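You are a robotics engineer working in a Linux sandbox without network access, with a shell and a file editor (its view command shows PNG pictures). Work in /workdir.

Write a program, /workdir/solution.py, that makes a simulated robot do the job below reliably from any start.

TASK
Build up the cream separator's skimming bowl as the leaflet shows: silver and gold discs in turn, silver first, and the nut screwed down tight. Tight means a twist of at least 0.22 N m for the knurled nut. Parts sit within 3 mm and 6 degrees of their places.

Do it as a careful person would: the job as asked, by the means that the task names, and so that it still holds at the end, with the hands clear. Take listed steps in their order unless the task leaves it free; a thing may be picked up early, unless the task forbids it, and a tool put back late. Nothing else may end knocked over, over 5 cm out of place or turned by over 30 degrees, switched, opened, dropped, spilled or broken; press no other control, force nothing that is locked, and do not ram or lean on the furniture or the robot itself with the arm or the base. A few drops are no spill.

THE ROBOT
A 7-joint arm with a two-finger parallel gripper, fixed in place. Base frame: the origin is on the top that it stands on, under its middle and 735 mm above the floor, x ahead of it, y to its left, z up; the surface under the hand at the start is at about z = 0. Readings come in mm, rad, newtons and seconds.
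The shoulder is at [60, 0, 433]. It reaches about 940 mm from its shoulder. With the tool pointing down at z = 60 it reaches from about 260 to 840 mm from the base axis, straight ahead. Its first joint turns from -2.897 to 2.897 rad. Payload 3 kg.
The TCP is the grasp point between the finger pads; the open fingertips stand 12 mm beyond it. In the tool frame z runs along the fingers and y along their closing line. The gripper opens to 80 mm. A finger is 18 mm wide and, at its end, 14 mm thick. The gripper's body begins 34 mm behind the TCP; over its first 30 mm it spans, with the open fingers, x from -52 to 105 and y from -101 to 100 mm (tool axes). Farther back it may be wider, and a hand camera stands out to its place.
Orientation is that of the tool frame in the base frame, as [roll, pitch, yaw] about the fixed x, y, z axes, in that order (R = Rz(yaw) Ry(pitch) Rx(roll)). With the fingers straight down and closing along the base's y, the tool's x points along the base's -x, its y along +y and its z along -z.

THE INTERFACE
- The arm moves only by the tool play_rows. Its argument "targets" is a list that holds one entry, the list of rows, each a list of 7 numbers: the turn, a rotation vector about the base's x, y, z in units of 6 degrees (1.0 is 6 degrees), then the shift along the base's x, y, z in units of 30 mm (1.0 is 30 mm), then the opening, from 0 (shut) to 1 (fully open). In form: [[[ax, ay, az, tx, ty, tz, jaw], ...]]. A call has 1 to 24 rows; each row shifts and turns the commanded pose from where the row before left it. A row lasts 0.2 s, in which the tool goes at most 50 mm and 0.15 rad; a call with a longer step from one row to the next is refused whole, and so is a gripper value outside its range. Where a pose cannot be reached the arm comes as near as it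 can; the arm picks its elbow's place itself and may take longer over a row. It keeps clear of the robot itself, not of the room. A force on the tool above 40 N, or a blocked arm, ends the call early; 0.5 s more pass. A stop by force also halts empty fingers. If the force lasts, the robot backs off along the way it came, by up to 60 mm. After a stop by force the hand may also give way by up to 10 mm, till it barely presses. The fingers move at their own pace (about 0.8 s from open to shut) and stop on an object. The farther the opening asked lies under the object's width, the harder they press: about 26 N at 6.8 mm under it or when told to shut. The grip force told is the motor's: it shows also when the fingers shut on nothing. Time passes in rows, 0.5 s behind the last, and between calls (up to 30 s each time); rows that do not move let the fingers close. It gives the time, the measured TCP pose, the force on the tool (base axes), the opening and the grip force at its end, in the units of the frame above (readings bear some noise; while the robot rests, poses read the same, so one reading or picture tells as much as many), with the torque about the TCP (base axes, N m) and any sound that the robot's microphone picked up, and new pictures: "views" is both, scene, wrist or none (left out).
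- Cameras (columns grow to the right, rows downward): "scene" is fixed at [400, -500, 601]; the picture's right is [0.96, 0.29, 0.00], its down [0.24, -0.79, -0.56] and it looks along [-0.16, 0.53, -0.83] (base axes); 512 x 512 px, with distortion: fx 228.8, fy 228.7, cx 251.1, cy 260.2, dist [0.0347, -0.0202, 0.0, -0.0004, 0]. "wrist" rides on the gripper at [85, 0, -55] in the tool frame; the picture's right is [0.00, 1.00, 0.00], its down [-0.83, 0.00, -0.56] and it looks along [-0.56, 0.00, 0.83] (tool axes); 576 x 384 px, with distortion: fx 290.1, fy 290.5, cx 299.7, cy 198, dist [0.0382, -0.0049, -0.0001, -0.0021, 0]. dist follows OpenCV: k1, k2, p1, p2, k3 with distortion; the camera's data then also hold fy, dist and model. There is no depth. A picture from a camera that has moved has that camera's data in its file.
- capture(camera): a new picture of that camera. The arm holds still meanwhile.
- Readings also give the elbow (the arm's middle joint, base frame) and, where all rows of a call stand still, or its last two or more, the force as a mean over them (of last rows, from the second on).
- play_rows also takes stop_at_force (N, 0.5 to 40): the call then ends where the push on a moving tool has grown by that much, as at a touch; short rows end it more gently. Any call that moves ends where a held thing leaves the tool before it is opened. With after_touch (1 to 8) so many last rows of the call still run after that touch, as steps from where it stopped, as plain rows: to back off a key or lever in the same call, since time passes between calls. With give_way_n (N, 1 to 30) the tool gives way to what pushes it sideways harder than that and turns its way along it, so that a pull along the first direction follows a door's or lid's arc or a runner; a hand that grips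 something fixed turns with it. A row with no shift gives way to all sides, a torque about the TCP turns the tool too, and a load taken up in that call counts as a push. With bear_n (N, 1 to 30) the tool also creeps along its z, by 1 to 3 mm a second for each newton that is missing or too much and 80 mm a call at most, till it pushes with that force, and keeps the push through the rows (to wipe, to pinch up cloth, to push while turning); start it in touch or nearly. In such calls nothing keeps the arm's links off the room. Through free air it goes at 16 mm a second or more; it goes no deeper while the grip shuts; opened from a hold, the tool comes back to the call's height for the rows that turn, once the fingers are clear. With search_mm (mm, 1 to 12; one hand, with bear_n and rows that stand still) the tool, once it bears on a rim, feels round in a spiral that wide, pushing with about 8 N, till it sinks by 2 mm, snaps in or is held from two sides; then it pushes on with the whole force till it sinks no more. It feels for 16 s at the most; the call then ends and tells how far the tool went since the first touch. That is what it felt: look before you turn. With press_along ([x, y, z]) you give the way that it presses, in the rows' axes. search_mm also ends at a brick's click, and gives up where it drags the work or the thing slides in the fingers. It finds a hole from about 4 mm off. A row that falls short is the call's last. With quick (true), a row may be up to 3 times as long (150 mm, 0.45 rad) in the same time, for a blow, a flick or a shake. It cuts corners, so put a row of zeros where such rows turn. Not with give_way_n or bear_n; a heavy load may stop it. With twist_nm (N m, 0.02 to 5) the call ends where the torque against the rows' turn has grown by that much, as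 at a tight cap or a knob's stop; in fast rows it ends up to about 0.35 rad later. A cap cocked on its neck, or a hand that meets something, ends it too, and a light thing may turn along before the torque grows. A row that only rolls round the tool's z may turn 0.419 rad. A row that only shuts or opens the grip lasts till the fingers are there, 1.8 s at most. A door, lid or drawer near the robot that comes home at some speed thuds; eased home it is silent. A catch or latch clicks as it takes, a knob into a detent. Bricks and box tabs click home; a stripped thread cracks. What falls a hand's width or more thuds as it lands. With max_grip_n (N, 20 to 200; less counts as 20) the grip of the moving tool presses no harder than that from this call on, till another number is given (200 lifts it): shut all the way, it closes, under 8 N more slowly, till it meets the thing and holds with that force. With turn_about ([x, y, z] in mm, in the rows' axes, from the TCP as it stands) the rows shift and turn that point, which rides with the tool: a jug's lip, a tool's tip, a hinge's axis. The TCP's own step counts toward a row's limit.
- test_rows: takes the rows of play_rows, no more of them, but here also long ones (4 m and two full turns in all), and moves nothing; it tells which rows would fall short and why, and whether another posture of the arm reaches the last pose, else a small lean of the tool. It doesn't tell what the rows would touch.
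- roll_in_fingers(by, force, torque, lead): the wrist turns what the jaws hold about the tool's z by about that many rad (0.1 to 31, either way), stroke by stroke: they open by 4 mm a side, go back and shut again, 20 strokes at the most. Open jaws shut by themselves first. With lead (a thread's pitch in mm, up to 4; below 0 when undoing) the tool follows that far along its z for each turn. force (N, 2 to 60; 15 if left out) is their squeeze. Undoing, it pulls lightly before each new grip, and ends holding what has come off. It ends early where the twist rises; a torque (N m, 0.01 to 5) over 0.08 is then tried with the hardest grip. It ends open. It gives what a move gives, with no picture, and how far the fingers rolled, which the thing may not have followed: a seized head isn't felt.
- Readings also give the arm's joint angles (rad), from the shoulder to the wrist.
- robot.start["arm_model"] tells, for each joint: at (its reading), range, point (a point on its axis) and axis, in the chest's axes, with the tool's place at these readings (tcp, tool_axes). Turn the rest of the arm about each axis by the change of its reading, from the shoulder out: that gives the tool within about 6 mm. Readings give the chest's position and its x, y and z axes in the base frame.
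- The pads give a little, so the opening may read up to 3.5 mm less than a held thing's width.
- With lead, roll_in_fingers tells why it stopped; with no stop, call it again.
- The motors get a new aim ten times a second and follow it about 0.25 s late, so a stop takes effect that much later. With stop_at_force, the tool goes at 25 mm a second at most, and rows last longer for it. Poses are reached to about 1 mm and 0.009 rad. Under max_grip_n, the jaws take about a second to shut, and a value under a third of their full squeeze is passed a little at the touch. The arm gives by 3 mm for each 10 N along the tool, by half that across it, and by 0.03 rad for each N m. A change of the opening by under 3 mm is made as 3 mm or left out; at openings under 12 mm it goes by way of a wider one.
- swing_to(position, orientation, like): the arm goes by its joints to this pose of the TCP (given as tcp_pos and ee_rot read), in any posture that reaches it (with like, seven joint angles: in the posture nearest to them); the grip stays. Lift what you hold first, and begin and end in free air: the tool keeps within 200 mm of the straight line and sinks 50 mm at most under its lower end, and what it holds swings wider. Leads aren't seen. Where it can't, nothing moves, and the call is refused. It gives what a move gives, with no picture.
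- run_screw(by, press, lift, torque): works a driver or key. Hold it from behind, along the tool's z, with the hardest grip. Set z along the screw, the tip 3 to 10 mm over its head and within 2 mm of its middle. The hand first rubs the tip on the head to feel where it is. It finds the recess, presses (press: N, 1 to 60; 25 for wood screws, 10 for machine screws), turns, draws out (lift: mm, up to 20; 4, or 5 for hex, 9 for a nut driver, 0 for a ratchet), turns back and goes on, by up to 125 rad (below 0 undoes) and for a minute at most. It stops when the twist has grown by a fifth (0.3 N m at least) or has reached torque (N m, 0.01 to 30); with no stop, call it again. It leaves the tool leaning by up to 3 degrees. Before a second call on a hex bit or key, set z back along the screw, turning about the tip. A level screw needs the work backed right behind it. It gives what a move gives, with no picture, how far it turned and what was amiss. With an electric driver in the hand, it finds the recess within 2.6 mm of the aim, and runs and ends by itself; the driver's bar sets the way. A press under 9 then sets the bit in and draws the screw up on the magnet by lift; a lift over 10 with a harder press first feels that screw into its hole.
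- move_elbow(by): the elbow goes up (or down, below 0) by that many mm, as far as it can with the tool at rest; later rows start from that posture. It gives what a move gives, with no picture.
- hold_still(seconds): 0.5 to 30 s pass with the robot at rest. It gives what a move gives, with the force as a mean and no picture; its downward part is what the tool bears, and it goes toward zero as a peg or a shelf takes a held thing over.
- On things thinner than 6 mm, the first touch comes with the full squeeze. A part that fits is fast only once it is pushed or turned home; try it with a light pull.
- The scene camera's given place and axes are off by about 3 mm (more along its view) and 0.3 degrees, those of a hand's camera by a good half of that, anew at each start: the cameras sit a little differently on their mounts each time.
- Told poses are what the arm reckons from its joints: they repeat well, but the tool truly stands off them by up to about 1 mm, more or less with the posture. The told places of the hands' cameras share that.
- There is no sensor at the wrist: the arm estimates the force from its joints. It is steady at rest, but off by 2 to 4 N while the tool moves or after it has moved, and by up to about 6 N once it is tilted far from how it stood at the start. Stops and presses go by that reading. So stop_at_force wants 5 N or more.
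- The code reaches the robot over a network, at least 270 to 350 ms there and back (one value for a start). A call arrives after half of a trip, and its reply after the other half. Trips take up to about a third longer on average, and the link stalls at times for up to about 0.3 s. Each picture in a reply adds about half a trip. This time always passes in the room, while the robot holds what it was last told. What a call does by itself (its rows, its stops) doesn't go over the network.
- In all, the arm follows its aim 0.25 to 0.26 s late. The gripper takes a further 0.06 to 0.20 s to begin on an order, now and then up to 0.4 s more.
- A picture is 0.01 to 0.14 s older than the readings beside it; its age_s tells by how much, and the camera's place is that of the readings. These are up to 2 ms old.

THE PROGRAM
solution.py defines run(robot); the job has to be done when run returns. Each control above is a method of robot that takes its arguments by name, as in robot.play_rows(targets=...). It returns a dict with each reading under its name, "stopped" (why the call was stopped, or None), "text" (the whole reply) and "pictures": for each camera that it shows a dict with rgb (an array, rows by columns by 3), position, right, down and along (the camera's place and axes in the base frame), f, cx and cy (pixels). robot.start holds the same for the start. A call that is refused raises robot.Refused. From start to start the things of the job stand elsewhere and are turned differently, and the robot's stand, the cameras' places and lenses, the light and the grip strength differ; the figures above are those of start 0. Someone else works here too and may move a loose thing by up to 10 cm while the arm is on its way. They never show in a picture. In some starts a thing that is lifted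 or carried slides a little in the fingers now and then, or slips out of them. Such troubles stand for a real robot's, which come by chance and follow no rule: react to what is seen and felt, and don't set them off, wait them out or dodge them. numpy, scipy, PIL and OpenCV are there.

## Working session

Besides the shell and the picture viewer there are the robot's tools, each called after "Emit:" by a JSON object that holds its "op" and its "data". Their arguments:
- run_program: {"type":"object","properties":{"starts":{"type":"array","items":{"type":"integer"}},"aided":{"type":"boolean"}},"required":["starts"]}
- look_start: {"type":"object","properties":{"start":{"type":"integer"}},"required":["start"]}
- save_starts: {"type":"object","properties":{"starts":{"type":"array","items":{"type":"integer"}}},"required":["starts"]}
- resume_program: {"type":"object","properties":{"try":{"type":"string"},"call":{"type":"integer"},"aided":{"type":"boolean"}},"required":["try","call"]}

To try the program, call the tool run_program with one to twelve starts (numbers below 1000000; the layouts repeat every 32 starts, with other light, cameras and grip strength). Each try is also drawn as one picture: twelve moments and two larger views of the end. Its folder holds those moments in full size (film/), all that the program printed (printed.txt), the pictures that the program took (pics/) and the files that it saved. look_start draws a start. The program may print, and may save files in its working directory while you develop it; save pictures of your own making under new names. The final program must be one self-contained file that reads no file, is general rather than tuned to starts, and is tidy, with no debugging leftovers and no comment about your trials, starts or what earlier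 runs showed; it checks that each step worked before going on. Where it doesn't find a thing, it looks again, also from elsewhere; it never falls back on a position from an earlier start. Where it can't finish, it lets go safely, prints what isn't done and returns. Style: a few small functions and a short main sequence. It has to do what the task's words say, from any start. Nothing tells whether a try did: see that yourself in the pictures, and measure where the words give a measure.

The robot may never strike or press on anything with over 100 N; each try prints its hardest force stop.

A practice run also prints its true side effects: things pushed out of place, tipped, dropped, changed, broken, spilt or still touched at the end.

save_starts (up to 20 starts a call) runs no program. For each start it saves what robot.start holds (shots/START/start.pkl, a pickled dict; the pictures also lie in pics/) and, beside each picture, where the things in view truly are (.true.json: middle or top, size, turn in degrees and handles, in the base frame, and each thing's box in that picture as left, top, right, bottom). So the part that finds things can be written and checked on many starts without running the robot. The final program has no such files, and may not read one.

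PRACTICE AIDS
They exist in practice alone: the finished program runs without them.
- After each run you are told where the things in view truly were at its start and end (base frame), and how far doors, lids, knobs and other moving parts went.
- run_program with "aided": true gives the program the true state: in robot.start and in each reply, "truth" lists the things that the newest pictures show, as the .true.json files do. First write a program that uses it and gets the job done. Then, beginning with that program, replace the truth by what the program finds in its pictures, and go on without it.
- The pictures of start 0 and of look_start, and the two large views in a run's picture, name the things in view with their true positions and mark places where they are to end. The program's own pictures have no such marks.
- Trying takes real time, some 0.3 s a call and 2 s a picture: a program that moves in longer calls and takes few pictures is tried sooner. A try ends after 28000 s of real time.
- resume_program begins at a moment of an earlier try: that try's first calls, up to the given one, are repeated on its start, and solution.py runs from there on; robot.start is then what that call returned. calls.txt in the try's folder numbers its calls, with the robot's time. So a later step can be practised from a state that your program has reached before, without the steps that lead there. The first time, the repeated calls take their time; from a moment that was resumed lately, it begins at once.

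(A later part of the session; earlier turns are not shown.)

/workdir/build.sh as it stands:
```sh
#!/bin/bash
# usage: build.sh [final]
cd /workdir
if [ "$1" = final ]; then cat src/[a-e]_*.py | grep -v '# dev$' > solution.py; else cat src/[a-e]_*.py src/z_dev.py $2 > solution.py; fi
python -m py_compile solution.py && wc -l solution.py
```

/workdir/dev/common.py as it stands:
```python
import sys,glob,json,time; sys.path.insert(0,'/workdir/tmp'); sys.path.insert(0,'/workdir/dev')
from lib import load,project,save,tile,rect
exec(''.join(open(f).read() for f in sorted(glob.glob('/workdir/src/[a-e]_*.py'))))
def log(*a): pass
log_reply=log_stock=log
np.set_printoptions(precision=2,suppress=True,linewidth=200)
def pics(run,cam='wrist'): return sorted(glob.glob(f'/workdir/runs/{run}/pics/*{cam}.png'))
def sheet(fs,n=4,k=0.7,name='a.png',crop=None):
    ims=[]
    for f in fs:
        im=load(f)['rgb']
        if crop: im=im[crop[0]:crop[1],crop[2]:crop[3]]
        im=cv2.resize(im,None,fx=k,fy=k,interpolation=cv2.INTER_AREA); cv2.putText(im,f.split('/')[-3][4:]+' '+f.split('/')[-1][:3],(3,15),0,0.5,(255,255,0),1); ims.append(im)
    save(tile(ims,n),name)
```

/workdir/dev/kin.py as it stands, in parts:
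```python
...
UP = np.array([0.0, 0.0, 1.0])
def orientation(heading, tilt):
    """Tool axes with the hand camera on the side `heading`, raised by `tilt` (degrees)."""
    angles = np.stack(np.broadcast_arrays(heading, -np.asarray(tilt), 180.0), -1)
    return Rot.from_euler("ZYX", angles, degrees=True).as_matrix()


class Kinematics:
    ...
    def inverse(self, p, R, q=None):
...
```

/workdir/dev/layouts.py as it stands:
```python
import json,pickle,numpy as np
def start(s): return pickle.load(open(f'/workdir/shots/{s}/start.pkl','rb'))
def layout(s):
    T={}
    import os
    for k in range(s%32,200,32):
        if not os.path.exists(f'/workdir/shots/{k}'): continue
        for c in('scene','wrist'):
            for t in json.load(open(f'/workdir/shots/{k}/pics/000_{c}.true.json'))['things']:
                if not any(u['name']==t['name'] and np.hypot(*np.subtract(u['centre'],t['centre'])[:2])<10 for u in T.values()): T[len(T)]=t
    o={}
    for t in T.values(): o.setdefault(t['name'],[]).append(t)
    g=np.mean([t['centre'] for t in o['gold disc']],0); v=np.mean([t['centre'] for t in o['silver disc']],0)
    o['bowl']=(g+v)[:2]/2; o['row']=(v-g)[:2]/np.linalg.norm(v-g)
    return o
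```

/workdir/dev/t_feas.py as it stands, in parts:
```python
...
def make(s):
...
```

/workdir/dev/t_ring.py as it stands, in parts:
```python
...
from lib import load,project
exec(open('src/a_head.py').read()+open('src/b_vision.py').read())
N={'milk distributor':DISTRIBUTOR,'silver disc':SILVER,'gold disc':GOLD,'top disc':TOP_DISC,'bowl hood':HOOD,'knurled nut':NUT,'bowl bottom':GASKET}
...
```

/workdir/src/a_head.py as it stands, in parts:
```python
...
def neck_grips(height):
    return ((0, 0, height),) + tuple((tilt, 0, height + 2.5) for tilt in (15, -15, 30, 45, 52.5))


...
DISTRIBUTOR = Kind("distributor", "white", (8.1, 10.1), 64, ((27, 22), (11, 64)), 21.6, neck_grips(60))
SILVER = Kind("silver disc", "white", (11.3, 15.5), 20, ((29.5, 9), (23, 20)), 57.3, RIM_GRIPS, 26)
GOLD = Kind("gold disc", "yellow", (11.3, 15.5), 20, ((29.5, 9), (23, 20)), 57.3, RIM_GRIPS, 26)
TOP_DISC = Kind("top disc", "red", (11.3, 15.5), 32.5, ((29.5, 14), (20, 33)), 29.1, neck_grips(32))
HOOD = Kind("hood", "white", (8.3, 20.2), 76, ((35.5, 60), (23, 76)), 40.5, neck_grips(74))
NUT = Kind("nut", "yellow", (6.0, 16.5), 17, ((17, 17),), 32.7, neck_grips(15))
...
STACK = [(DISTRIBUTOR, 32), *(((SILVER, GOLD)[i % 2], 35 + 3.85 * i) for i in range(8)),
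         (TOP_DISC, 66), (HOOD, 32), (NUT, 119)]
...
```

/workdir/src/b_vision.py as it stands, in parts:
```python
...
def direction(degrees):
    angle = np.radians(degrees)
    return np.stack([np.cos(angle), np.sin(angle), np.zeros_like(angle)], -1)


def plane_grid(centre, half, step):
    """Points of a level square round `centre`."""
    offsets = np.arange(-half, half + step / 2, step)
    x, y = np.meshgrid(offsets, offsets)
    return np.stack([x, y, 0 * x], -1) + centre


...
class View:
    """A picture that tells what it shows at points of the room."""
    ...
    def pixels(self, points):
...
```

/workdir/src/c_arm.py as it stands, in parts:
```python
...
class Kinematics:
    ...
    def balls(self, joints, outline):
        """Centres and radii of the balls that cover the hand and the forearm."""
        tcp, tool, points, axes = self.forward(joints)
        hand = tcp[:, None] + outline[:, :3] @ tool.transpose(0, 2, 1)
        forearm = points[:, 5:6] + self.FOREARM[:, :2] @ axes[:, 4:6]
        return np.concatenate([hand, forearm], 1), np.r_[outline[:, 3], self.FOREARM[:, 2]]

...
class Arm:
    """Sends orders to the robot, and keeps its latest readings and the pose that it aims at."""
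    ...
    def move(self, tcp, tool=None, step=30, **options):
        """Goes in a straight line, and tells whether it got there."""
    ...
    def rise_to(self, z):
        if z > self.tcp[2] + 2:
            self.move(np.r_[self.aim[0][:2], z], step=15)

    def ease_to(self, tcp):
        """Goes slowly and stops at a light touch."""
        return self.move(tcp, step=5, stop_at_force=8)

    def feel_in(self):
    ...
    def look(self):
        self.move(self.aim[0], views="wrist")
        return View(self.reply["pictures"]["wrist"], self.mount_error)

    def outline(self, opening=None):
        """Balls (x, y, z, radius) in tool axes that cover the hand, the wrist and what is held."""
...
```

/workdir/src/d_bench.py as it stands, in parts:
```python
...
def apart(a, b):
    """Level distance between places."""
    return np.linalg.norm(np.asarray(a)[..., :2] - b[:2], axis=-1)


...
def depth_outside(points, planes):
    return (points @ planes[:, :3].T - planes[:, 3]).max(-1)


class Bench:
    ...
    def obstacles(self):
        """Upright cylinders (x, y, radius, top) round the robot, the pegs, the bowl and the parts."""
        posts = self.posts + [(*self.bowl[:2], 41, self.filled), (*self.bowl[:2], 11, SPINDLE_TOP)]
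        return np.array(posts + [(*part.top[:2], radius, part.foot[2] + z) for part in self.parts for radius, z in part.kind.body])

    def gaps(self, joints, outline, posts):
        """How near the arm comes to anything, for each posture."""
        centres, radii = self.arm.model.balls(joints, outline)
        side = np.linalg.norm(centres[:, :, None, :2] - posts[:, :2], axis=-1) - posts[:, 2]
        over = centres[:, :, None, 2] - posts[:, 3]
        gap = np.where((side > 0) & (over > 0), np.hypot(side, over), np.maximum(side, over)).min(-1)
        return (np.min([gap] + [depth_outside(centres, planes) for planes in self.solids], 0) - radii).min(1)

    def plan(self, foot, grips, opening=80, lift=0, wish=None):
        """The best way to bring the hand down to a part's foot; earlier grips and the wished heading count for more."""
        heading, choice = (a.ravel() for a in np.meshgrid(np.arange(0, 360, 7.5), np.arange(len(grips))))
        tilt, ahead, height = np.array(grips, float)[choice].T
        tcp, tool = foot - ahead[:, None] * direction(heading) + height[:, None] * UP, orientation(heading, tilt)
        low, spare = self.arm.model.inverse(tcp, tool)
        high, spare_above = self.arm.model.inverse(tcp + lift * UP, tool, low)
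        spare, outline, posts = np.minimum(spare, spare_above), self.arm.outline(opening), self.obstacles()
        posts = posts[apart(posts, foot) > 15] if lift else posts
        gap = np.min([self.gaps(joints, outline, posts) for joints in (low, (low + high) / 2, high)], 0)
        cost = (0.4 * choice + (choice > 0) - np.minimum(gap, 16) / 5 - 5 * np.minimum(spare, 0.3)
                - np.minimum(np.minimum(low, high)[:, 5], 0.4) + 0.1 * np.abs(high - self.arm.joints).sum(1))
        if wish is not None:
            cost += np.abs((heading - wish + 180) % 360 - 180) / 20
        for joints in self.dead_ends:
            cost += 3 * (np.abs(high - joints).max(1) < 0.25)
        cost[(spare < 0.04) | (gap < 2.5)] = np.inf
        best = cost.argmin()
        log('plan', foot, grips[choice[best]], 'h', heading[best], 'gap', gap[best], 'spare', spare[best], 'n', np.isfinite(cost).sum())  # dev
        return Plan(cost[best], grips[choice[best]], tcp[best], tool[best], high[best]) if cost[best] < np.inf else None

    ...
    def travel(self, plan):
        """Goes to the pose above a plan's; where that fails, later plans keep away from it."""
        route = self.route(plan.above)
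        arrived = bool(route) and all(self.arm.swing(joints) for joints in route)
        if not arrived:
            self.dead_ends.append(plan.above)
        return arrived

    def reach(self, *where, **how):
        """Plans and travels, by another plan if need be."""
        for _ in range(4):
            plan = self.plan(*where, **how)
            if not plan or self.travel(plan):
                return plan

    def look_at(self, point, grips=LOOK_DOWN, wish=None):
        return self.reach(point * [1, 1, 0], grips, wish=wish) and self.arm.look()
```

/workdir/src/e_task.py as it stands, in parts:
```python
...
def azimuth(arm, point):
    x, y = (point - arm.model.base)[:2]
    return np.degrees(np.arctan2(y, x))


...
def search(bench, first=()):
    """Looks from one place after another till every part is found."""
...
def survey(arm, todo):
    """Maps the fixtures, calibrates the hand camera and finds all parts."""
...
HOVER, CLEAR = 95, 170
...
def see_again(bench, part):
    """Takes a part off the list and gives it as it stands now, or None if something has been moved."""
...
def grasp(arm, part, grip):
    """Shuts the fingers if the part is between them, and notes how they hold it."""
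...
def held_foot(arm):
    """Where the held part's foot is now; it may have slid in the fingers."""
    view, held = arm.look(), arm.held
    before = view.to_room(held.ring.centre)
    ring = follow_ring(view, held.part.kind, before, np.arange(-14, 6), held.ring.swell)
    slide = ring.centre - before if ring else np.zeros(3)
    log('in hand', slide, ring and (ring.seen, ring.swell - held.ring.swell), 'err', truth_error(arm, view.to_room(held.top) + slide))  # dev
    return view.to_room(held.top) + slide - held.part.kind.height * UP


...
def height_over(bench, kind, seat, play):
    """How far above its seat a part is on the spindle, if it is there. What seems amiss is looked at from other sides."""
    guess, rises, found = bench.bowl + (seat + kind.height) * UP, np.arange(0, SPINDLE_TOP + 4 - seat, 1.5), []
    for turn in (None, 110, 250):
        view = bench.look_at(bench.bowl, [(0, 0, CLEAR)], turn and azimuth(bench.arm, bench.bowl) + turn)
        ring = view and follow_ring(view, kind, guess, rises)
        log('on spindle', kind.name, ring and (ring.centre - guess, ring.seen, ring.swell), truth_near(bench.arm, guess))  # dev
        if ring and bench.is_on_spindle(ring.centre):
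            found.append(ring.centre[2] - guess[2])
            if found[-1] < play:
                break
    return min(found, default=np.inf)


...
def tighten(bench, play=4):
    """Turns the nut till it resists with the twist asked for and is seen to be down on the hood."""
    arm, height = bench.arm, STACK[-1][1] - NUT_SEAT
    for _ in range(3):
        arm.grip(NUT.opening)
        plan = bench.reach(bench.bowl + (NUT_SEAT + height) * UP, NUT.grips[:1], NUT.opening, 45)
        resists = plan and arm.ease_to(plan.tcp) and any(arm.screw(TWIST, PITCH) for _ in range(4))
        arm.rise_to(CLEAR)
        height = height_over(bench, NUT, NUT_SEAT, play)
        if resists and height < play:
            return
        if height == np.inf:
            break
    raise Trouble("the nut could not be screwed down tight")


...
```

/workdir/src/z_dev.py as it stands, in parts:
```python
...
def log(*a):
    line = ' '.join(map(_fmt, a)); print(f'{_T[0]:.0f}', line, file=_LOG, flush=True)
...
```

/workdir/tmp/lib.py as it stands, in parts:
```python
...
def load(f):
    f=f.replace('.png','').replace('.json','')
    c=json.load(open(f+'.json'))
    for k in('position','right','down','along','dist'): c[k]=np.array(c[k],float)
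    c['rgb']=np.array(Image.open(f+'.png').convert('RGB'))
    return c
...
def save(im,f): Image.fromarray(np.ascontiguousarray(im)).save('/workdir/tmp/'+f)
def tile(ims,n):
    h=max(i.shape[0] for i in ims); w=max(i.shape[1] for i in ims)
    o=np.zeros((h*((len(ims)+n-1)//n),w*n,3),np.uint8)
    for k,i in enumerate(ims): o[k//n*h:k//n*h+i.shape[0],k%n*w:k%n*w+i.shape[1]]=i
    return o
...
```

```bash
cd /workdir; cat > dev/t_27.py <<'E'
from t_feas import *
b=make(27); m=b.arm.model
print(m.limits)
for z in (134,150,170,179):
  for t,a in ((0,0),(15,0),(15,-20),(30,-40)):
    h=np.arange(0,360,30.)
    j,sp=m.inverse(b.bowl-a*direction(h)+z*UP,orientation(h,t)); print(z,t,sp,j[7])
E
cd dev; python t_27.py; grep "plan" ../runs/026_start27/log.txt | sed -n 1,16p | cut -c1-120
```

```text
[[-2.86  2.86]
 [-1.73  1.73]
 [-2.86  2.86]
 [ 0.1   3.04]
 [-2.86  2.86]
 [-0.58  3.12]
 [-3.65  2.08]]
134 0 [ 0.06  0.06 -1.    0.06  0.06  0.06  0.06  0.06  0.06  0.06  0.06  0.06] [ 0.45  0.19  0.    2.98 -0.   -0.03 -0.07]
134 15 [ 0.32 -1.   -1.    0.22  0.19  0.19  0.2   0.2   0.2   0.19  0.2   0.24] [ 0.45  0.19  0.    2.83 -0.05  0.38 -0.02]
134 15 [ 0.03  0.02 -1.    0.25  0.19  0.16  0.15  0.14  0.15  0.17  0.21  0.27] [ 0.44  0.16  0.    2.89 -0.06  0.35 -0.02]
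134 30 [ 0.27 -1.   -1.    0.25  0.23  0.24  0.25  0.26  0.25  0.23  0.23  0.26] [ 0.45  0.21  0.    2.78 -0.06  0.67 -0.02]
150 0 [ 0.04  0.04 -1.    0.04  0.04  0.04  0.04  0.04  0.04  0.04  0.04  0.04] [ 0.45  0.11  0.    3.    0.    0.03 -0.08]
150 15 [ 0.28 -1.   -1.    0.18  0.16  0.16  0.18  0.19  0.18  0.16  0.16  0.19] [ 0.45  0.12  0.    2.85 -0.05  0.44 -0.03]
150 15 [ 0.32 -1.   -1.    0.2   0.15  0.13  0.13  0.13  0.13  0.14  0.16  0.22] [ 0.44  0.09  0.    2.91 -0.05  0.41 -0.03]
150 30 [ 0.29 -1.   -1.    0.22  0.2   0.22  0.24  0.25  0.23  0.21  0.2   0.23] [ 0.45  0.15  0.    2.79 -0.05  0.72 -0.02]
170 0 [ 0.02  0.02 -1.    0.02  0.02  0.02  0.02  0.02  0.02  0.02  0.02  0.02] [ 0.45  0.01  0.    3.02  0.    0.12 -0.08]
170 15 [ 0.21 -1.   -1.    0.12  0.11  0.14  0.17  0.18  0.16  0.13  0.11  0.13] [ 0.45  0.04  0.    2.86 -0.04  0.51 -0.04]
170 15 [ 0.25 -1.   -1.    0.14  0.11  0.11  0.12  0.12  0.11  0.1   0.11  0.16] [ 0.45  0.    0.    2.92 -0.04  0.48 -0.04]
170 30 [ 0.27 -1.   -1.    0.18  0.17  0.19  0.23  0.24  0.22  0.18  0.16  0.19] [ 0.45  0.07  0.    2.8  -0.05  0.79 -0.03]
179 0 [ 0.01  0.01 -1.    0.01  0.01  0.01  0.01  0.01  0.01  0.01  0.01  0.01] [ 0.45 -0.04  0.    3.02  0.    0.16 -0.08]
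179 15 [ 0.18 -1.   -1.    0.09  0.1   0.13  0.17  0.18  0.16  0.12  0.09  0.1 ] [ 0.45  0.    0.    2.86 -0.04  0.54 -0.04]
179 15 [ 0.22 -1.   -1.    0.12  0.09  0.1   0.11  0.11  0.11  0.09  0.09  0.13] [ 0.45 -0.04  0.    2.92 -0.04  0.52 -0.04]
179 30 [ 0.26 -1.   -1.    0.16  0.15  0.19  0.22  0.23  0.21  0.17  0.15  0.17] [ 0.45  0.04  0.    2.8  -0.05  0.82 -0.03]
16 plan [330.16 -137.86 0.0] (25 54 300) h 90.00 gap 128.59 spare 0.33 n 119
23 plan [322.26 402.08 0.0] (25 54 300) h 165.00 gap 197.32 spare 0.83 n 177
30 plan [326.26 132.16 0.0] (0 0 165) h 0.00 gap 43.28 spare 0.02 n 0
30 plan [326.26 132.16 0.0] (45 0 165) h 120.00 gap 42.99 spare 0.27 n 42
35 plan [326.26 132.16 0.0] (0 0 165) h 0.00 gap 43.28 spare 0.02 n 0
35 plan [326.26 132.16 0.0] (45 0 165) h 292.50 gap 42.99 spare 0.27 n 42
40 plan [326.26 132.16 0.0] (45 0 165) h 225.00 gap 42.99 spare 0.53 n 42
44 plan [326.26 132.16 0.0] (0 0 165) h 0.00 gap 43.28 spare 0.02 n 0
44 plan [326.26 132.16 0.0] (30 0 165) h 187.50 gap 42.73 spare 0.35 n 42
47 plan [329.08 128.78 32.0] (0 0 60) h 0.00 gap 53.58 spare -1.00 n 0
47 plan [329.08 128.78 32.0] (15 0 62.50) h 195.00 gap 58.93 spare 0.16 n 26
47 plan [329.08 128.78 32.0] (-15 0 62.50) h 15.00 gap 41.09 spare 0.16 n 19
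47 plan [329.08 128.78 32.0] (30 0 62.50) h 187.50 gap 53.72 spare 0.34 n 39
47 plan [329.08 128.78 32.0] (45 0 62.50) h 187.50 gap 39.14 spare 0.52 n 33
47 plan [329.08 128.78 32.0] (52.50 0 62.50) h 187.50 gap 29.04 spare 0.61 n 34
47 plan [278.83 517.58 0.0] (15 0 62.50) h 232.50 gap 41.93 spare 0.92 n 209
```

```bash
cd /workdir/dev; cat > t_27.py <<'E'
from t_feas import *
out=[]
for s in range(32):
    b=make(s); m=b.arm.model; az=azimuth(b.arm,b.bowl)
    j,sp=m.inverse(b.bowl+np.array([122,134,158.])[:,None]*UP,orientation(np.full(3,az+180),0))
    b.parts=[]
    h=np.arange(0,360,15.); j2,sp2=m.inverse(np.tile(b.bowl+122*UP,(24,1)),orientation(h,0))
    g=b.gaps(j2,b.arm.outline(52),b.obstacles()[:2]+0); 
    lf=depth_outside(b.arm.model.balls(j2,b.arm.outline(52))[0],b.leaflet)-b.arm.model.balls(j2,b.arm.outline(52))[1]
    out.append(f'{s}: r{apart(b.bowl,m.base):.0f} {sp} gap {g.min():.0f} leaf {lf.min():.0f}')
print(*out,sep='\n')
E
python t_27.py | sort -t r -k2 -n | awk 'NR<9 || NR>29'; python t_27.py | awk '{print $NF}' | sort -n | head -5
```

```text
27: r300 [0.07 0.06 0.03] gap 65 leaf 168
3: r355 [0.23 0.21 0.19] gap 74 leaf 176
0: r394 [0.34 0.33 0.31] gap 87 leaf 157
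18: r397 [0.35 0.34 0.32] gap 56 leaf 162
4: r397 [0.35 0.34 0.32] gap 56 leaf 167
5: r407 [0.38 0.37 0.35] gap 87 leaf 176
7: r426 [0.44 0.43 0.41] gap 77 leaf 186
13: r439 [0.48 0.47 0.45] gap 68 leaf 184
6: r551 [0.86 0.85 0.83] gap 87 leaf 147
26: r555 [0.87 0.86 0.85] gap 87 leaf 147
31: r566 [0.91 0.91 0.89] gap 87 leaf 164
78
92
104
134
147
```

```bash
cd /workdir; cp -r src bak/src_026; python - <<'E'
def sub(p,*pairs):
    s=open(p).read()
    for a,b in pairs:
        assert s.count(a)==1,(p,a,s.count(a))
        s=s.replace(a,b)
    open(p,'w').write(s)
open('dev/sub.py','w').write('''def sub(p,*pairs):
    p='/workdir/src/'+p; s=open(p).read()
    for a,b in pairs:
        assert s.count(a)==1,(p,a,s.count(a))
        s=s.replace(a,b)
    open(p,'w').write(s)
def between(p,start,end,new):
    p='/workdir/src/'+p; s=open(p).read()
    a=s.index(start); b=s.index(end,a+1) if end else len(s)
    open(p,'w').write(s[:a]+new+s[b:])
''')
sub('src/a_head.py',('neck_grips(32)','neck_grips(34.5)'))
sub('src/c_arm.py',('''        """Goes slowly and stops at a light touch."""
        return self.move(tcp, step=5, stop_at_force=8)
''','''        """Goes down slowly, the last bit very slowly, and stops at a light touch."""
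        near = self.aim[0][2] < tcp[2] + 10 or self.move(tcp + 8 * UP, step=5, stop_at_force=8)
        return near and self.move(tcp, step=1.4, stop_at_force=8)
'''))
sub('src/d_bench.py',('spare < 0.04','spare < 0.02'),
('''lift=0, wish=None):
        """The best way to bring the hand down to a part's foot; earlier grips and the wished heading count for more."""
        heading, choice = (a.ravel() for a in np.meshgrid(np.arange(0, 360, 7.5), np.arange(len(grips))))''',
'''lift=0, wish=None, headings=np.arange(0, 360, 7.5)):
        """The best way to bring the hand down to a part's foot; earlier grips and the wished heading count for more."""
        heading, choice = (a.ravel() for a in np.meshgrid(headings, np.arange(len(grips))))'''))
sub('src/e_task.py',('np.arange(-14, 6)','np.arange(-14, 2)'),
('[(0, 0, CLEAR)], turn','[(0, 0, CLEAR), (15, -20, CLEAR)], turn'),
('NUT.opening, 45)','NUT.opening, 24)'))
E
cat > dev/x_topple.py <<'E'

def lean_grip(grip, lean, radius, drop=1):
    tilt, ahead, height = grip; s, c = np.sin(np.radians(lean)), np.cos(np.radians(lean))
    return tilt - lean, ahead * c - height * s, ahead * s + height * c + radius * abs(s) + drop

def free_spots(bench):
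    g = plane_grid(bench.bowl, 400, 20).reshape(-1, 3)
    posts = bench.obstacles()
    room = np.min([(np.linalg.norm(g[:, None, :2] - posts[:, :2], axis=-1) - posts[:, 2]).min(1)] + [depth_outside(g + 5 * UP, s) for i, s in enumerate(bench.solids) if i != 2], 0)
    r = apart(g, bench.arm.model.base)
    score = np.minimum(room, 130) - np.abs(r - 520) / 5
    return g[np.argsort(-score)]

def run(robot):
    arm = Arm(robot); bench = survey(arm, list(STACK))
    for kind, grip, lean in ((HOOD, (52.5, 0, 74), 92), (DISTRIBUTOR, (52.5, 0, 60), 90), (TOP_DISC, (52.5, 0, 36), 92), (NUT, (52.5, 0, 18), 84), (SILVER, (45, 5, 5), 85), (GOLD, (45, 5, 5), 85)):
        options = [(p, pl) for p in bench.parts if p.kind is kind and (pl := bench.plan(p.foot, [grip], kind.opening, HOVER))]
        if not options: log('cannot', kind.name); continue
        planned, plan = min(options, key=lambda o: o[1].cost)
        arm.grip(kind.opening); bench.travel(plan); part = see_again(bench, planned)
        arm.ease_to(plan.tcp + part.top - planned.top); grasp(arm, part, grip); arm.rise_to(plan.tcp[2] + HOVER)
        for spot in free_spots(bench)[::7][:20]:
            plan = bench.reach(spot, [lean_grip(grip, lean, kind.body[0][0], 2)], kind.opening, HOVER)
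            if plan: break
        arm.ease_to(plan.tcp); arm.held = None; arm.grip(kind.opening); arm.rise_to(CLEAR)
        arm.look()
        t = min((t for t in arm.truth if kind.name in t['name']), key=lambda t: apart(t['centre'], spot), default=None)
        log('LAID', kind.name, spot, plan.tool[:, 0], t)
        c = np.array(t['centre'] if t else spot)
        bench.posts.append((c[0], c[1], 45, 75))
        for turn, g in ((180, (25, 40, 200)), (90, (0, 0, 170)), (270, (0, 0, 170)), (180, (0, 0, 170))):
            if bench.look_at(c, [g], azimuth(arm, c) + turn): log('SHOT', kind.name, len(open('log.txt').read().split(' . ')) - 2)
E
./build.sh dev dev/x_topple.py
```

```text
928 solution.py
```

Emit:
{"op": "run_program", "data": {"starts": [8,3], "aided": true}}

```text
start 8: the program crashed; ended at 97 s after 34 calls; force stops 0; side effects: none; picture: runs/027_start8/film.png
truly, at the start (base frame, mm): milk distributor middle [142.0, 499.0, 32.0], turned 52.0 degrees; silver disc middle [285.0, 675.0, 36.0], turned -90.0 degrees; silver disc middle [375.0, 675.0, 36.0], turned -90.0 degrees; silver disc middle [285.0, 585.0, 36.0], turned -90.0 degrees; silver disc middle [375.0, 585.0, 36.0], turned -90.0 degrees; gold disc middle [285.0, 175.0, 36.0], turned -90.0 degrees; gold disc middle [375.0, 175.0, 36.0], turned -90.0 degrees; gold disc middle [285.0, 85.0, 36.0], turned -90.0 degrees; gold disc middle [375.0, 85.0, 36.0], turned -90.0 degrees; top disc middle [90.0, 336.0, 16.0], turned -174.0 degrees; bowl hood middle [218.0, 313.0, 38.0], turned -2.0 degrees; knurled nut middle [208.0, 398.0, 9.0], turned 51.0 degrees; bowl bottom middle [330.0, 380.0, 66.0], turned -90.0 degrees; skimming bowl leaflet middle [552.0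, 273.0, 133.0], turned -88.0 degrees
truly, at the end (base frame, mm): silver disc middle [375.0, 585.0, 36.0], turned -90.0 degrees; gold disc middle [375.0, 175.0, 36.0], turned -90.0 degrees; bowl hood middle [-34.0, 510.0, 36.0], turned 112.0 degrees; bowl bottom middle [330.0, 380.0, 66.0], turned -90.0 degrees
Traceback (most recent call last):
  File "solution.py", line 924, in run
    log('LAID', kind.name, spot, plan.tool[:, 0], t)
    ~~~^^^^^^^^^^^^^^^^^^^^^^^^^^^^^^^^^^^^^^^^^^^^^
  File "solution.py", line 878, in log
    line = ' '.join(map(_fmt, a)); print(f'{_T[0]:.0f}', line, file=_LOG, flush=True)
  File "solution.py", line 870, in _fmt
    _T[0] = x['t']
            ~^^^^^
KeyError: 't'

start 3: the program crashed; ended at 99 s after 40 calls; force stops 0; side effects: none; picture: runs/027_start3/film.png
truly, at the start (base frame, mm): milk distributor middle [294.0, 653.0, 32.0], turned 2.0 degrees; silver disc middle [285.0, 525.0, 36.0], turned -90.0 degrees; silver disc middle [375.0, 525.0, 36.0], turned -90.0 degrees; silver disc middle [285.0, 435.0, 36.0], turned -90.0 degrees; silver disc middle [375.0, 435.0, 36.0], turned -90.0 degrees; gold disc middle [285.0, 25.0, 36.0], turned -90.0 degrees; gold disc middle [375.0, 25.0, 36.0], turned -90.0 degrees; gold disc middle [285.0, -65.0, 36.0], turned -90.0 degrees; gold disc middle [375.0, -65.0, 36.0], turned -90.0 degrees; top disc middle [107.0, 322.0, 16.0], turned -44.0 degrees; bowl hood middle [511.0, 458.0, 38.0], turned -169.0 degrees; knurled nut middle [488.0, 41.0, 9.0], turned -68.0 degrees; bowl bottom middle [330.0, 230.0, 66.0], turned -90.0 degrees; skimming bowl leaflet middle [641.0, 162.0, 133.0], turned -91.0 degrees
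truly, at the end (base frame, mm): silver disc middle [285.0, 525.0, 36.0], turned -90.0 degrees; silver disc middle [375.0, 525.0, 36.0], turned -90.0 degrees; silver disc middle [375.0, 435.0, 36.0], turned -90.0 degrees; bowl hood middle [-22.0, 531.0, 36.0], turned -59.0 degrees
Traceback (most recent call last):
  File "solution.py", line 924, in run
    log('LAID', kind.name, spot, plan.tool[:, 0], t)
    ~~~^^^^^^^^^^^^^^^^^^^^^^^^^^^^^^^^^^^^^^^^^^^^^
  File "solution.py", line 878, in log
    line = ' '.join(map(_fmt, a)); print(f'{_T[0]:.0f}', line, file=_LOG, flush=True)
  File "solution.py", line 870, in _fmt
    _T[0] = x['t']
            ~^^^^^
KeyError: 't'
```

```bash
cd /workdir; ls runs | tail -3; grep -h "LAID\|SHOT\|cannot" runs/027_*/log.txt | cut -c1-300
```

```text
026_start9
027_start3
027_start8
```

```bash
cd /workdir; sed -i "s/plan.tool\[:, 0\], t)/plan.tool[:, 0], str(t))/" dev/x_topple.py; ./build.sh dev dev/x_topple.py
```

```text
928 solution.py
```

Emit:
{"op": "run_program", "data": {"starts": [8,3], "aided": true}}

```text
start 8: the program ran to its end; ended at 410 s after 164 calls; force stops 0; side effects: none; picture: runs/028_start8/film.png
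truly, at the start (base frame, mm): milk distributor middle [142.0, 499.0, 32.0], turned 52.0 degrees; silver disc middle [285.0, 675.0, 36.0], turned -90.0 degrees; silver disc middle [375.0, 675.0, 36.0], turned -90.0 degrees; silver disc middle [285.0, 585.0, 36.0], turned -90.0 degrees; silver disc middle [375.0, 585.0, 36.0], turned -90.0 degrees; gold disc middle [285.0, 175.0, 36.0], turned -90.0 degrees; gold disc middle [375.0, 175.0, 36.0], turned -90.0 degrees; gold disc middle [285.0, 85.0, 36.0], turned -90.0 degrees; gold disc middle [375.0, 85.0, 36.0], turned -90.0 degrees; top disc middle [90.0, 336.0, 16.0], turned -174.0 degrees; bowl hood middle [218.0, 313.0, 38.0], turned -2.0 degrees; knurled nut middle [208.0, 398.0, 9.0], turned 51.0 degrees; bowl bottom middle [330.0, 380.0, 66.0], turned -90.0 degrees; skimming bowl leaflet middle [552.0, 273.0, 133.0], turned -88.0 degrees
truly, at the end (base frame, mm): silver disc middle [285.0, 675.0, 36.0], turned -90.0 degrees; silver disc middle [375.0, 675.0, 36.0], turned -90.0 degrees; silver disc middle [285.0, 585.0, 36.0], turned -90.0 degrees; silver disc middle [-76.0, 392.0, 10.0], turned 113.0 degrees; gold disc middle [157.0, 718.0, 10.0], turned 175.0 degrees; top disc middle [-55.0, 687.0, 20.0], turned -92.0 degrees; bowl hood middle [-22.0, 511.0, 34.0], turned 131.0 degrees

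start 3: the program crashed; ended at 85 s after 33 calls; force stops 0; side effects: none; picture: runs/028_start3/film.png
truly, at the start (base frame, mm): milk distributor middle [294.0, 653.0, 32.0], turned 2.0 degrees; silver disc middle [285.0, 525.0, 36.0], turned -90.0 degrees; silver disc middle [375.0, 525.0, 36.0], turned -90.0 degrees; silver disc middle [285.0, 435.0, 36.0], turned -90.0 degrees; silver disc middle [375.0, 435.0, 36.0], turned -90.0 degrees; gold disc middle [285.0, 25.0, 36.0], turned -90.0 degrees; gold disc middle [375.0, 25.0, 36.0], turned -90.0 degrees; gold disc middle [285.0, -65.0, 36.0], turned -90.0 degrees; gold disc middle [375.0, -65.0, 36.0], turned -90.0 degrees; top disc middle [107.0, 322.0, 16.0], turned -44.0 degrees; bowl hood middle [511.0, 458.0, 38.0], turned -169.0 degrees; knurled nut middle [488.0, 41.0, 9.0], turned -68.0 degrees; bowl bottom middle [330.0, 230.0, 66.0], turned -90.0 degrees; skimming bowl leaflet middle [641.0, 162.0, 133.0], turned -91.0 degrees
truly, at the end (base frame, mm): top disc middle [107.0, 322.0, 16.0], turned -44.0 degrees; bowl hood middle [183.0, 504.0, 34.0], turned -56.0 degrees
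Traceback (most recent call last):
  File "solution.py", line 919, in run
    plan = bench.reach(spot, [lean_grip(grip, lean, kind.body[0][0], 2)], kind.opening, HOVER)
  File "solution.py", line 568, in reach
    if not plan or self.travel(plan):
                   ~~~~~~~~~~~^^^^^^
  File "solution.py", line 559, in travel
    arrived = bool(route) and all(self.arm.swing(joints) for joints in route)
                              ~~~^^^^^^^^^^^^^^^^^^^^^^^^^^^^^^^^^^^^^^^^^^^^
  File "solution.py", line 559, in <genexpr>
    arrived = bool(route) and all(self.arm.swing(joints) for joints in route)
                                  ~~~~~~~~~~~~~~^^^^^^^^
  File "solution.py", line 398, in swing
    return self.note(reply, (tcp, tool))
           ~~~~~~~~~^^^^^^^^^^^^^^^^^^^^
  File "solution.py", line 349, in note
    raise Slipped
<run_path>.Slipped
```

```bash
cd /workdir; grep -h "LAID\|cannot" runs/028_*/log.txt | cut -c1-230; grep -h "SHOT" runs/028_start3/log.txt | tr '\n' ';'; ls runs/028_start3/pics | grep wrist.png | cut -c1-3 | tr '\n' ' '
```

```text
97 LAID hood [-69.44 499.41 0.0] [0.71 0.3 -0.64] {'name': 'bowl hood', 'centre': [-22.0, 511.0, 34.0], 'size': [71.0, 71.0, 76.0], 'yaw': 131.0, 'tilt': 115, 'foot_top_z': [-27.0, 95.0]}
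153 LAID distributor [130.56 599.41 0.0] [0.69 -0.4 -0.61] {'name': 'milk distributor', 'centre': [163.0, 570.0, 18.0], 'size': [54.0, 51.0, 64.0], 'yaw': 70.0, 'tilt': 105, 'foot_top_z': [-15.0, 51.0]}
211 LAID top disc [-69.44 679.41 0.0] [0.77 0.1 -0.64] {'name': 'top disc', 'centre': [-55.0, 687.0, 20.0], 'size': [59.0, 58.0, 32.0], 'yaw': -92.0, 'tilt': 115, 'foot_top_z': [-13.0, 53.0]}
269 LAID nut [130.56 399.41 0.0] [0.52 0.68 -0.52] {'name': 'knurled nut', 'centre': [134.0, 408.0, 16.0], 'size': [34.0, 32.0, 17.0], 'yaw': 142.0, 'tilt': 90, 'foot_top_z': [0.0, 32.0]}
332 LAID silver disc [-69.44 339.41 0.0] [-0.1 0.76 -0.64] {'name': 'silver disc', 'centre': [-76.0, 392.0, 10.0], 'size': [59.0, 58.0, 20.0], 'yaw': 113.0, 'tilt': 180, 'foot_top_z': [0.0, 21.0]}
389 LAID gold disc [110.56 739.41 0.0] [0.71 -0.29 -0.64] {'name': 'gold disc', 'centre': [157.0, 718.0, 10.0], 'size': [59.0, 58.0, 20.0], 'yaw': 175.0, 'tilt': 180, 'foot_top_z': [0.0, 21.0]}
000 004 006 009 013 017 020 023 026 030 034 038 040 
```

```bash
cd /workdir; mkdir -p keep; cp -r runs/028_start8 keep/; grep -h "SHOT" runs/028_start8/log.txt | tr '\n' ';'; ls runs/028_start8/pics | grep wrist.png | cut -c1-3 | tr '\n' ' '; tail -4 runs/028_start3/log.txt | cut -c1-200; cat > dev/t_lie.py <<'E'
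from common import *
C={'hood':(-22,511,34),'dist':(163,570,18),'top':(-55,687,20),'nut':(134,408,16),'silv':(-76,392,10),'gold':(157,718,10)}
fs=sorted(glob.glob('/workdir/keep/028_start8/pics/*wrist.png'))
log=open('/workdir/keep/028_start8/log.txt').read().split('\n')
calls=[l.split() for l in open('/workdir/keep/028_start8/calls.txt')]
shots={}
for l in log:
    if ' SHOT ' in l:
        t=float(l.split()[0]); n=min(calls,key=lambda c:abs(float(c[1])-t))[0]
        f=min(fs,key=lambda f:abs(json.load(open(f[:-4]+'.json')).get('time_s',0)-t)) if 'time_s' in json.load(open(fs[0][:-4]+'.json')) else None
        shots.setdefault(l.split()[2][:4].strip(),[]).append((t,n,f))
if __name__=='__main__':
    print(json.load(open(fs[3][:-4]+'.json')).keys()); print(shots)
E
cd dev; python t_lie.py
```

```text
103 SHOT hood 36;107 SHOT hood 38;114 SHOT hood 40;118 SHOT hood 42;158 SHOT distributor 59;163 SHOT distributor 61;170 SHOT distributor 63;174 SHOT distributor 65;217 SHOT top disc 84;221 SHOT top disc 86;227 SHOT top disc 88;232 SHOT top disc 90;275 SHOT nut 107;279 SHOT nut 109;286 SHOT nut 111;290 SHOT nut 113;338 SHOT silver disc 131;342 SHOT silver disc 133;349 SHOT silver disc 135;353 SHOT silver disc 137;393 SHOT gold disc 154;399 SHOT gold disc 156;406 SHOT gold disc 158;410 SHOT gold disc 160;000 004 006 009 012 014 018 021 023 026 030 034 037 047 050 052 055 058 062 066 068 077 080 082 085 087 091 094 097 108 110 112 115 117 120 124 126 135 138 140 142 145 148 151 154 166 168 170 173 175 177 181 183 192 194 196 199 201 82 . at [511.0, 457.6, 170.0] F[1.4, -0.1, -2.2] w39.2   [0.96 0.7 0.0 1.85 -1.32 0.93 -0.74]
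82 plan [-49.71 509.38 0.0] (-39.50 -73.95 34.90) h 30.00 gap 13.85 spare 0.79 n 30
82 route 2 size 0.03 margin 14
85 . at [155.2, 537.8, 146.9] F[-0.8, -0.8, 0.5] w0.0 the held thing left the tool  [1.31 0.65 0.06 1.86 0.08 1.05 -2.11]
dict_keys(['position', 'right', 'down', 'along', 'f', 'cx', 'cy', 'fy', 'dist', 'model', 'age_s'])
{'hood': [(103.0, '36', None), (107.0, '38', None), (114.0, '40', None), (118.0, '42', None)], 'dist': [(158.0, '59', None), (163.0, '61', None), (170.0, '63', None), (174.0, '65', None)], 'top': [(217.0, '84', None), (221.0, '86', None), (227.0, '88', None), (232.0, '90', None)], 'nut': [(275.0, '107', None), (279.0, '109', None), (286.0, '111', None), (290.0, '113', None)], 'silv': [(338.0, '131', None), (342.0, '133', None), (349.0, '135', None), (353.0, '137', None)], 'gold': [(393.0, '154', None), (399.0, '156', None), (406.0, '158', None), (410.0, '160', None)]}
```

```bash
cd /workdir/dev; cat > t_lie.py <<'E'
from common import *
C={'hood':(-22,511,34),'dist':(163,570,18),'top':(-55,687,20),'nut':(134,408,16),'silv':(-76,392,10),'gold':(157,718,10)}
fs=sorted(glob.glob('/workdir/keep/028_start8/pics/*wrist.png'))
log=open('/workdir/keep/028_start8/log.txt').read()
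import re
ME=np.array(re.search(r'calibrated \d+ \[(.*?)\] \[(.*?)\]',log).group(1).split()[2:]+re.search(r'calibrated \d+ \[(.*?)\] \[(.*?)\]',log).group(2).split(),float); ME[3:]=np.radians(ME[3:])
# per part: again, pre-grasp, grasp, laid, 4 shots
fs=fs[len(fs)-48:]
SHOTS={k:fs[8*i+3:8*i+8] for i,k in enumerate(C)}
if __name__=='__main__':
    ims=[]
    for k,c in C.items():
        for f in SHOTS[k]:
            v=View(load(f),ME); u,w=v.pixels(np.array(c,float)).astype(int); r=int(62*290/np.linalg.norm(v.position-c))
            if k=='nut': r//=2
            im=cv2.copyMakeBorder(load(f)['rgb'],300,300,300,300,0)[w+300-r:w+300+r,u+300-r:u+300+r]
            ims.append(cv2.resize(im,(230,230),interpolation=cv2.INTER_CUBIC))
    save(tile(ims,5),'a.png')
E
python t_lie.py
```

```text
Traceback (most recent call last):
  File "/workdir/dev/t_lie.py", line 17, in <module>
    ims.append(cv2.resize(im,(230,230),interpolation=cv2.INTER_CUBIC))
               ~~~~~~~~~~^^^^^^^^^^^^^^^^^^^^^^^^^^^^^^^^^^^^^^^^^^^^
cv2.error: OpenCV(4.12.0) /io/opencv/modules/imgproc/src/resize.cpp:4208: error: (-215:Assertion failed) !ssize.empty() in function 'resize'
```

View /workdir/tmp/a.png

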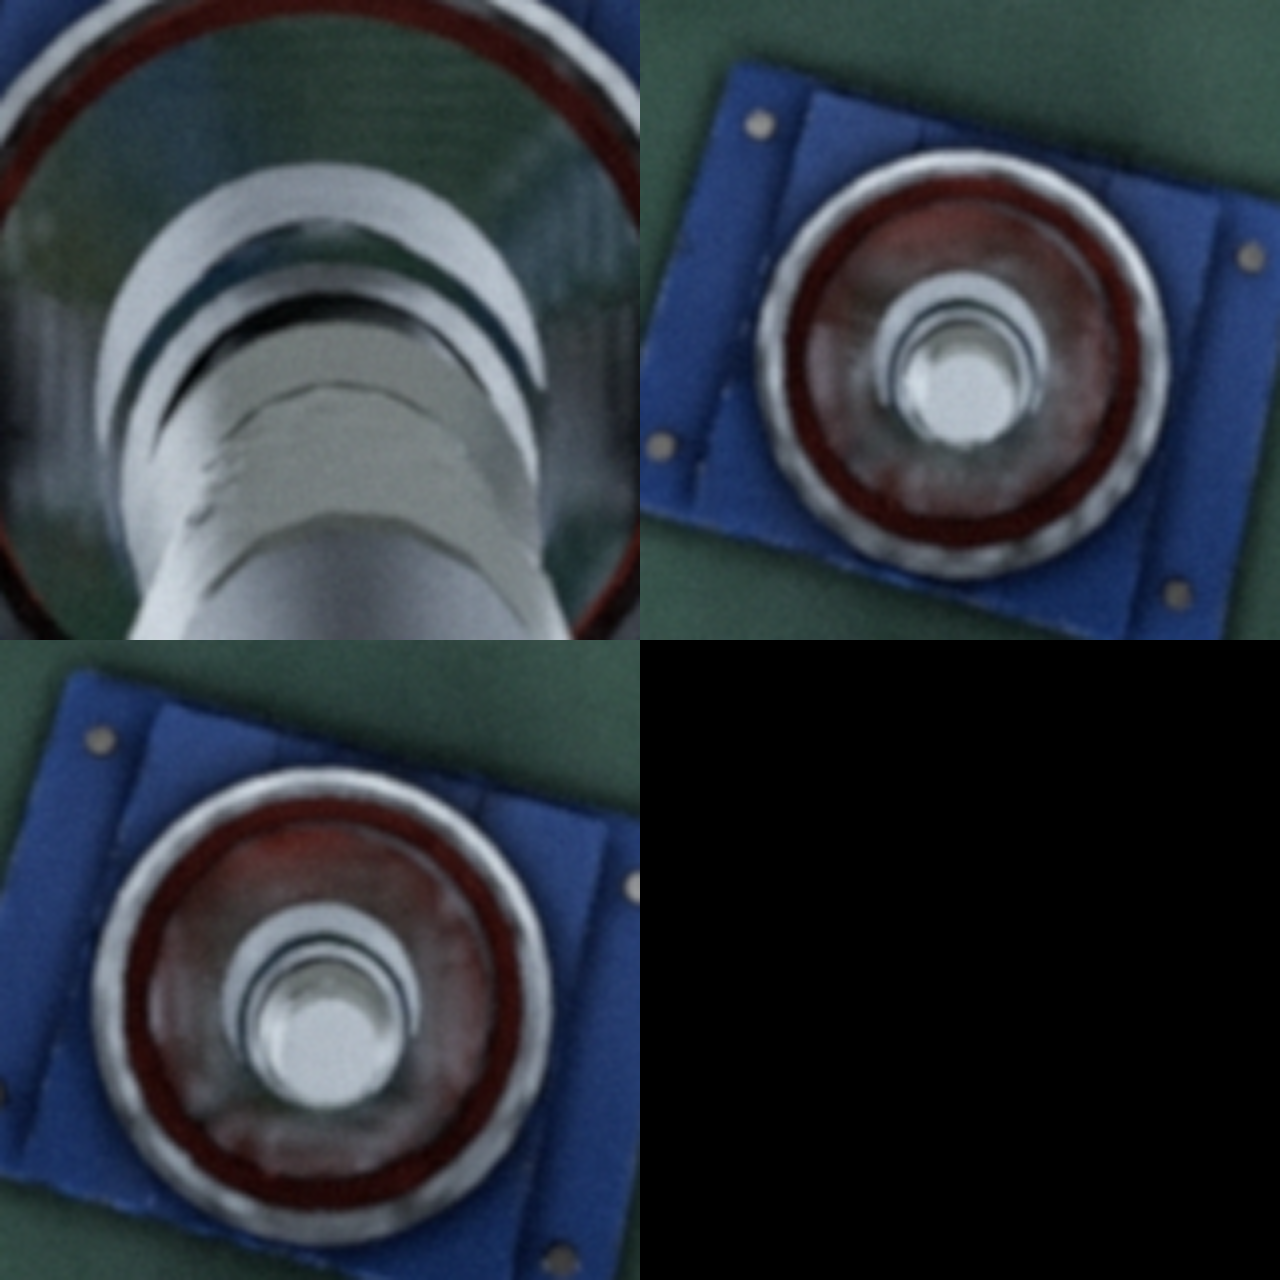

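```bash
cd /workdir/dev; rm ../tmp/a.png; sed -i 's/u,w=v.pixels(np.array(c,float)).astype(int);/u,w=np.clip(v.pixels(np.array(c,float)).astype(int),0,[575,383]);/; s/r=int(62\*290\/np.linalg.norm(v.position-c))/r=min(250,int(62*290\/np.linalg.norm(v.position-c)))/' t_lie.py; python t_lie.py; ls ../keep/028_start8/pics/*wrist.png | wc -l;  ls ../keep/028_start8/pics/ | grep wrist.png | cut -c1-3 | tail -12 | tr '\n' ' '
```

```text
58
168 170 173 175 177 181 183 192 194 196 199 201 
```

```bash
cd /workdir/dev; sed -i 's/^fs=fs\[len(fs)-48:\]/fs=[f for f in fs if int(f.split("\/")[-1][:3])>=30]/' t_lie.py; python - <<'E'
exec(open('t_lie.py').read().split("if __name__")[0])
print({k:[f[-13:-10] for f in v] for k,v in SHOTS.items()})
E
python t_lie.py; ls ../tmp/a.png
```

```text
{'hood': ['047', '050', '052', '055', '058'], 'dist': ['077', '080', '082', '085', '087'], 'top': ['108', '110', '112', '115', '117'], 'nut': ['135', '138', '140', '142', '145'], 'silv': ['166', '168', '170', '173', '175'], 'gold': ['192', '194', '196', '199', '201']}
../tmp/a.png
```

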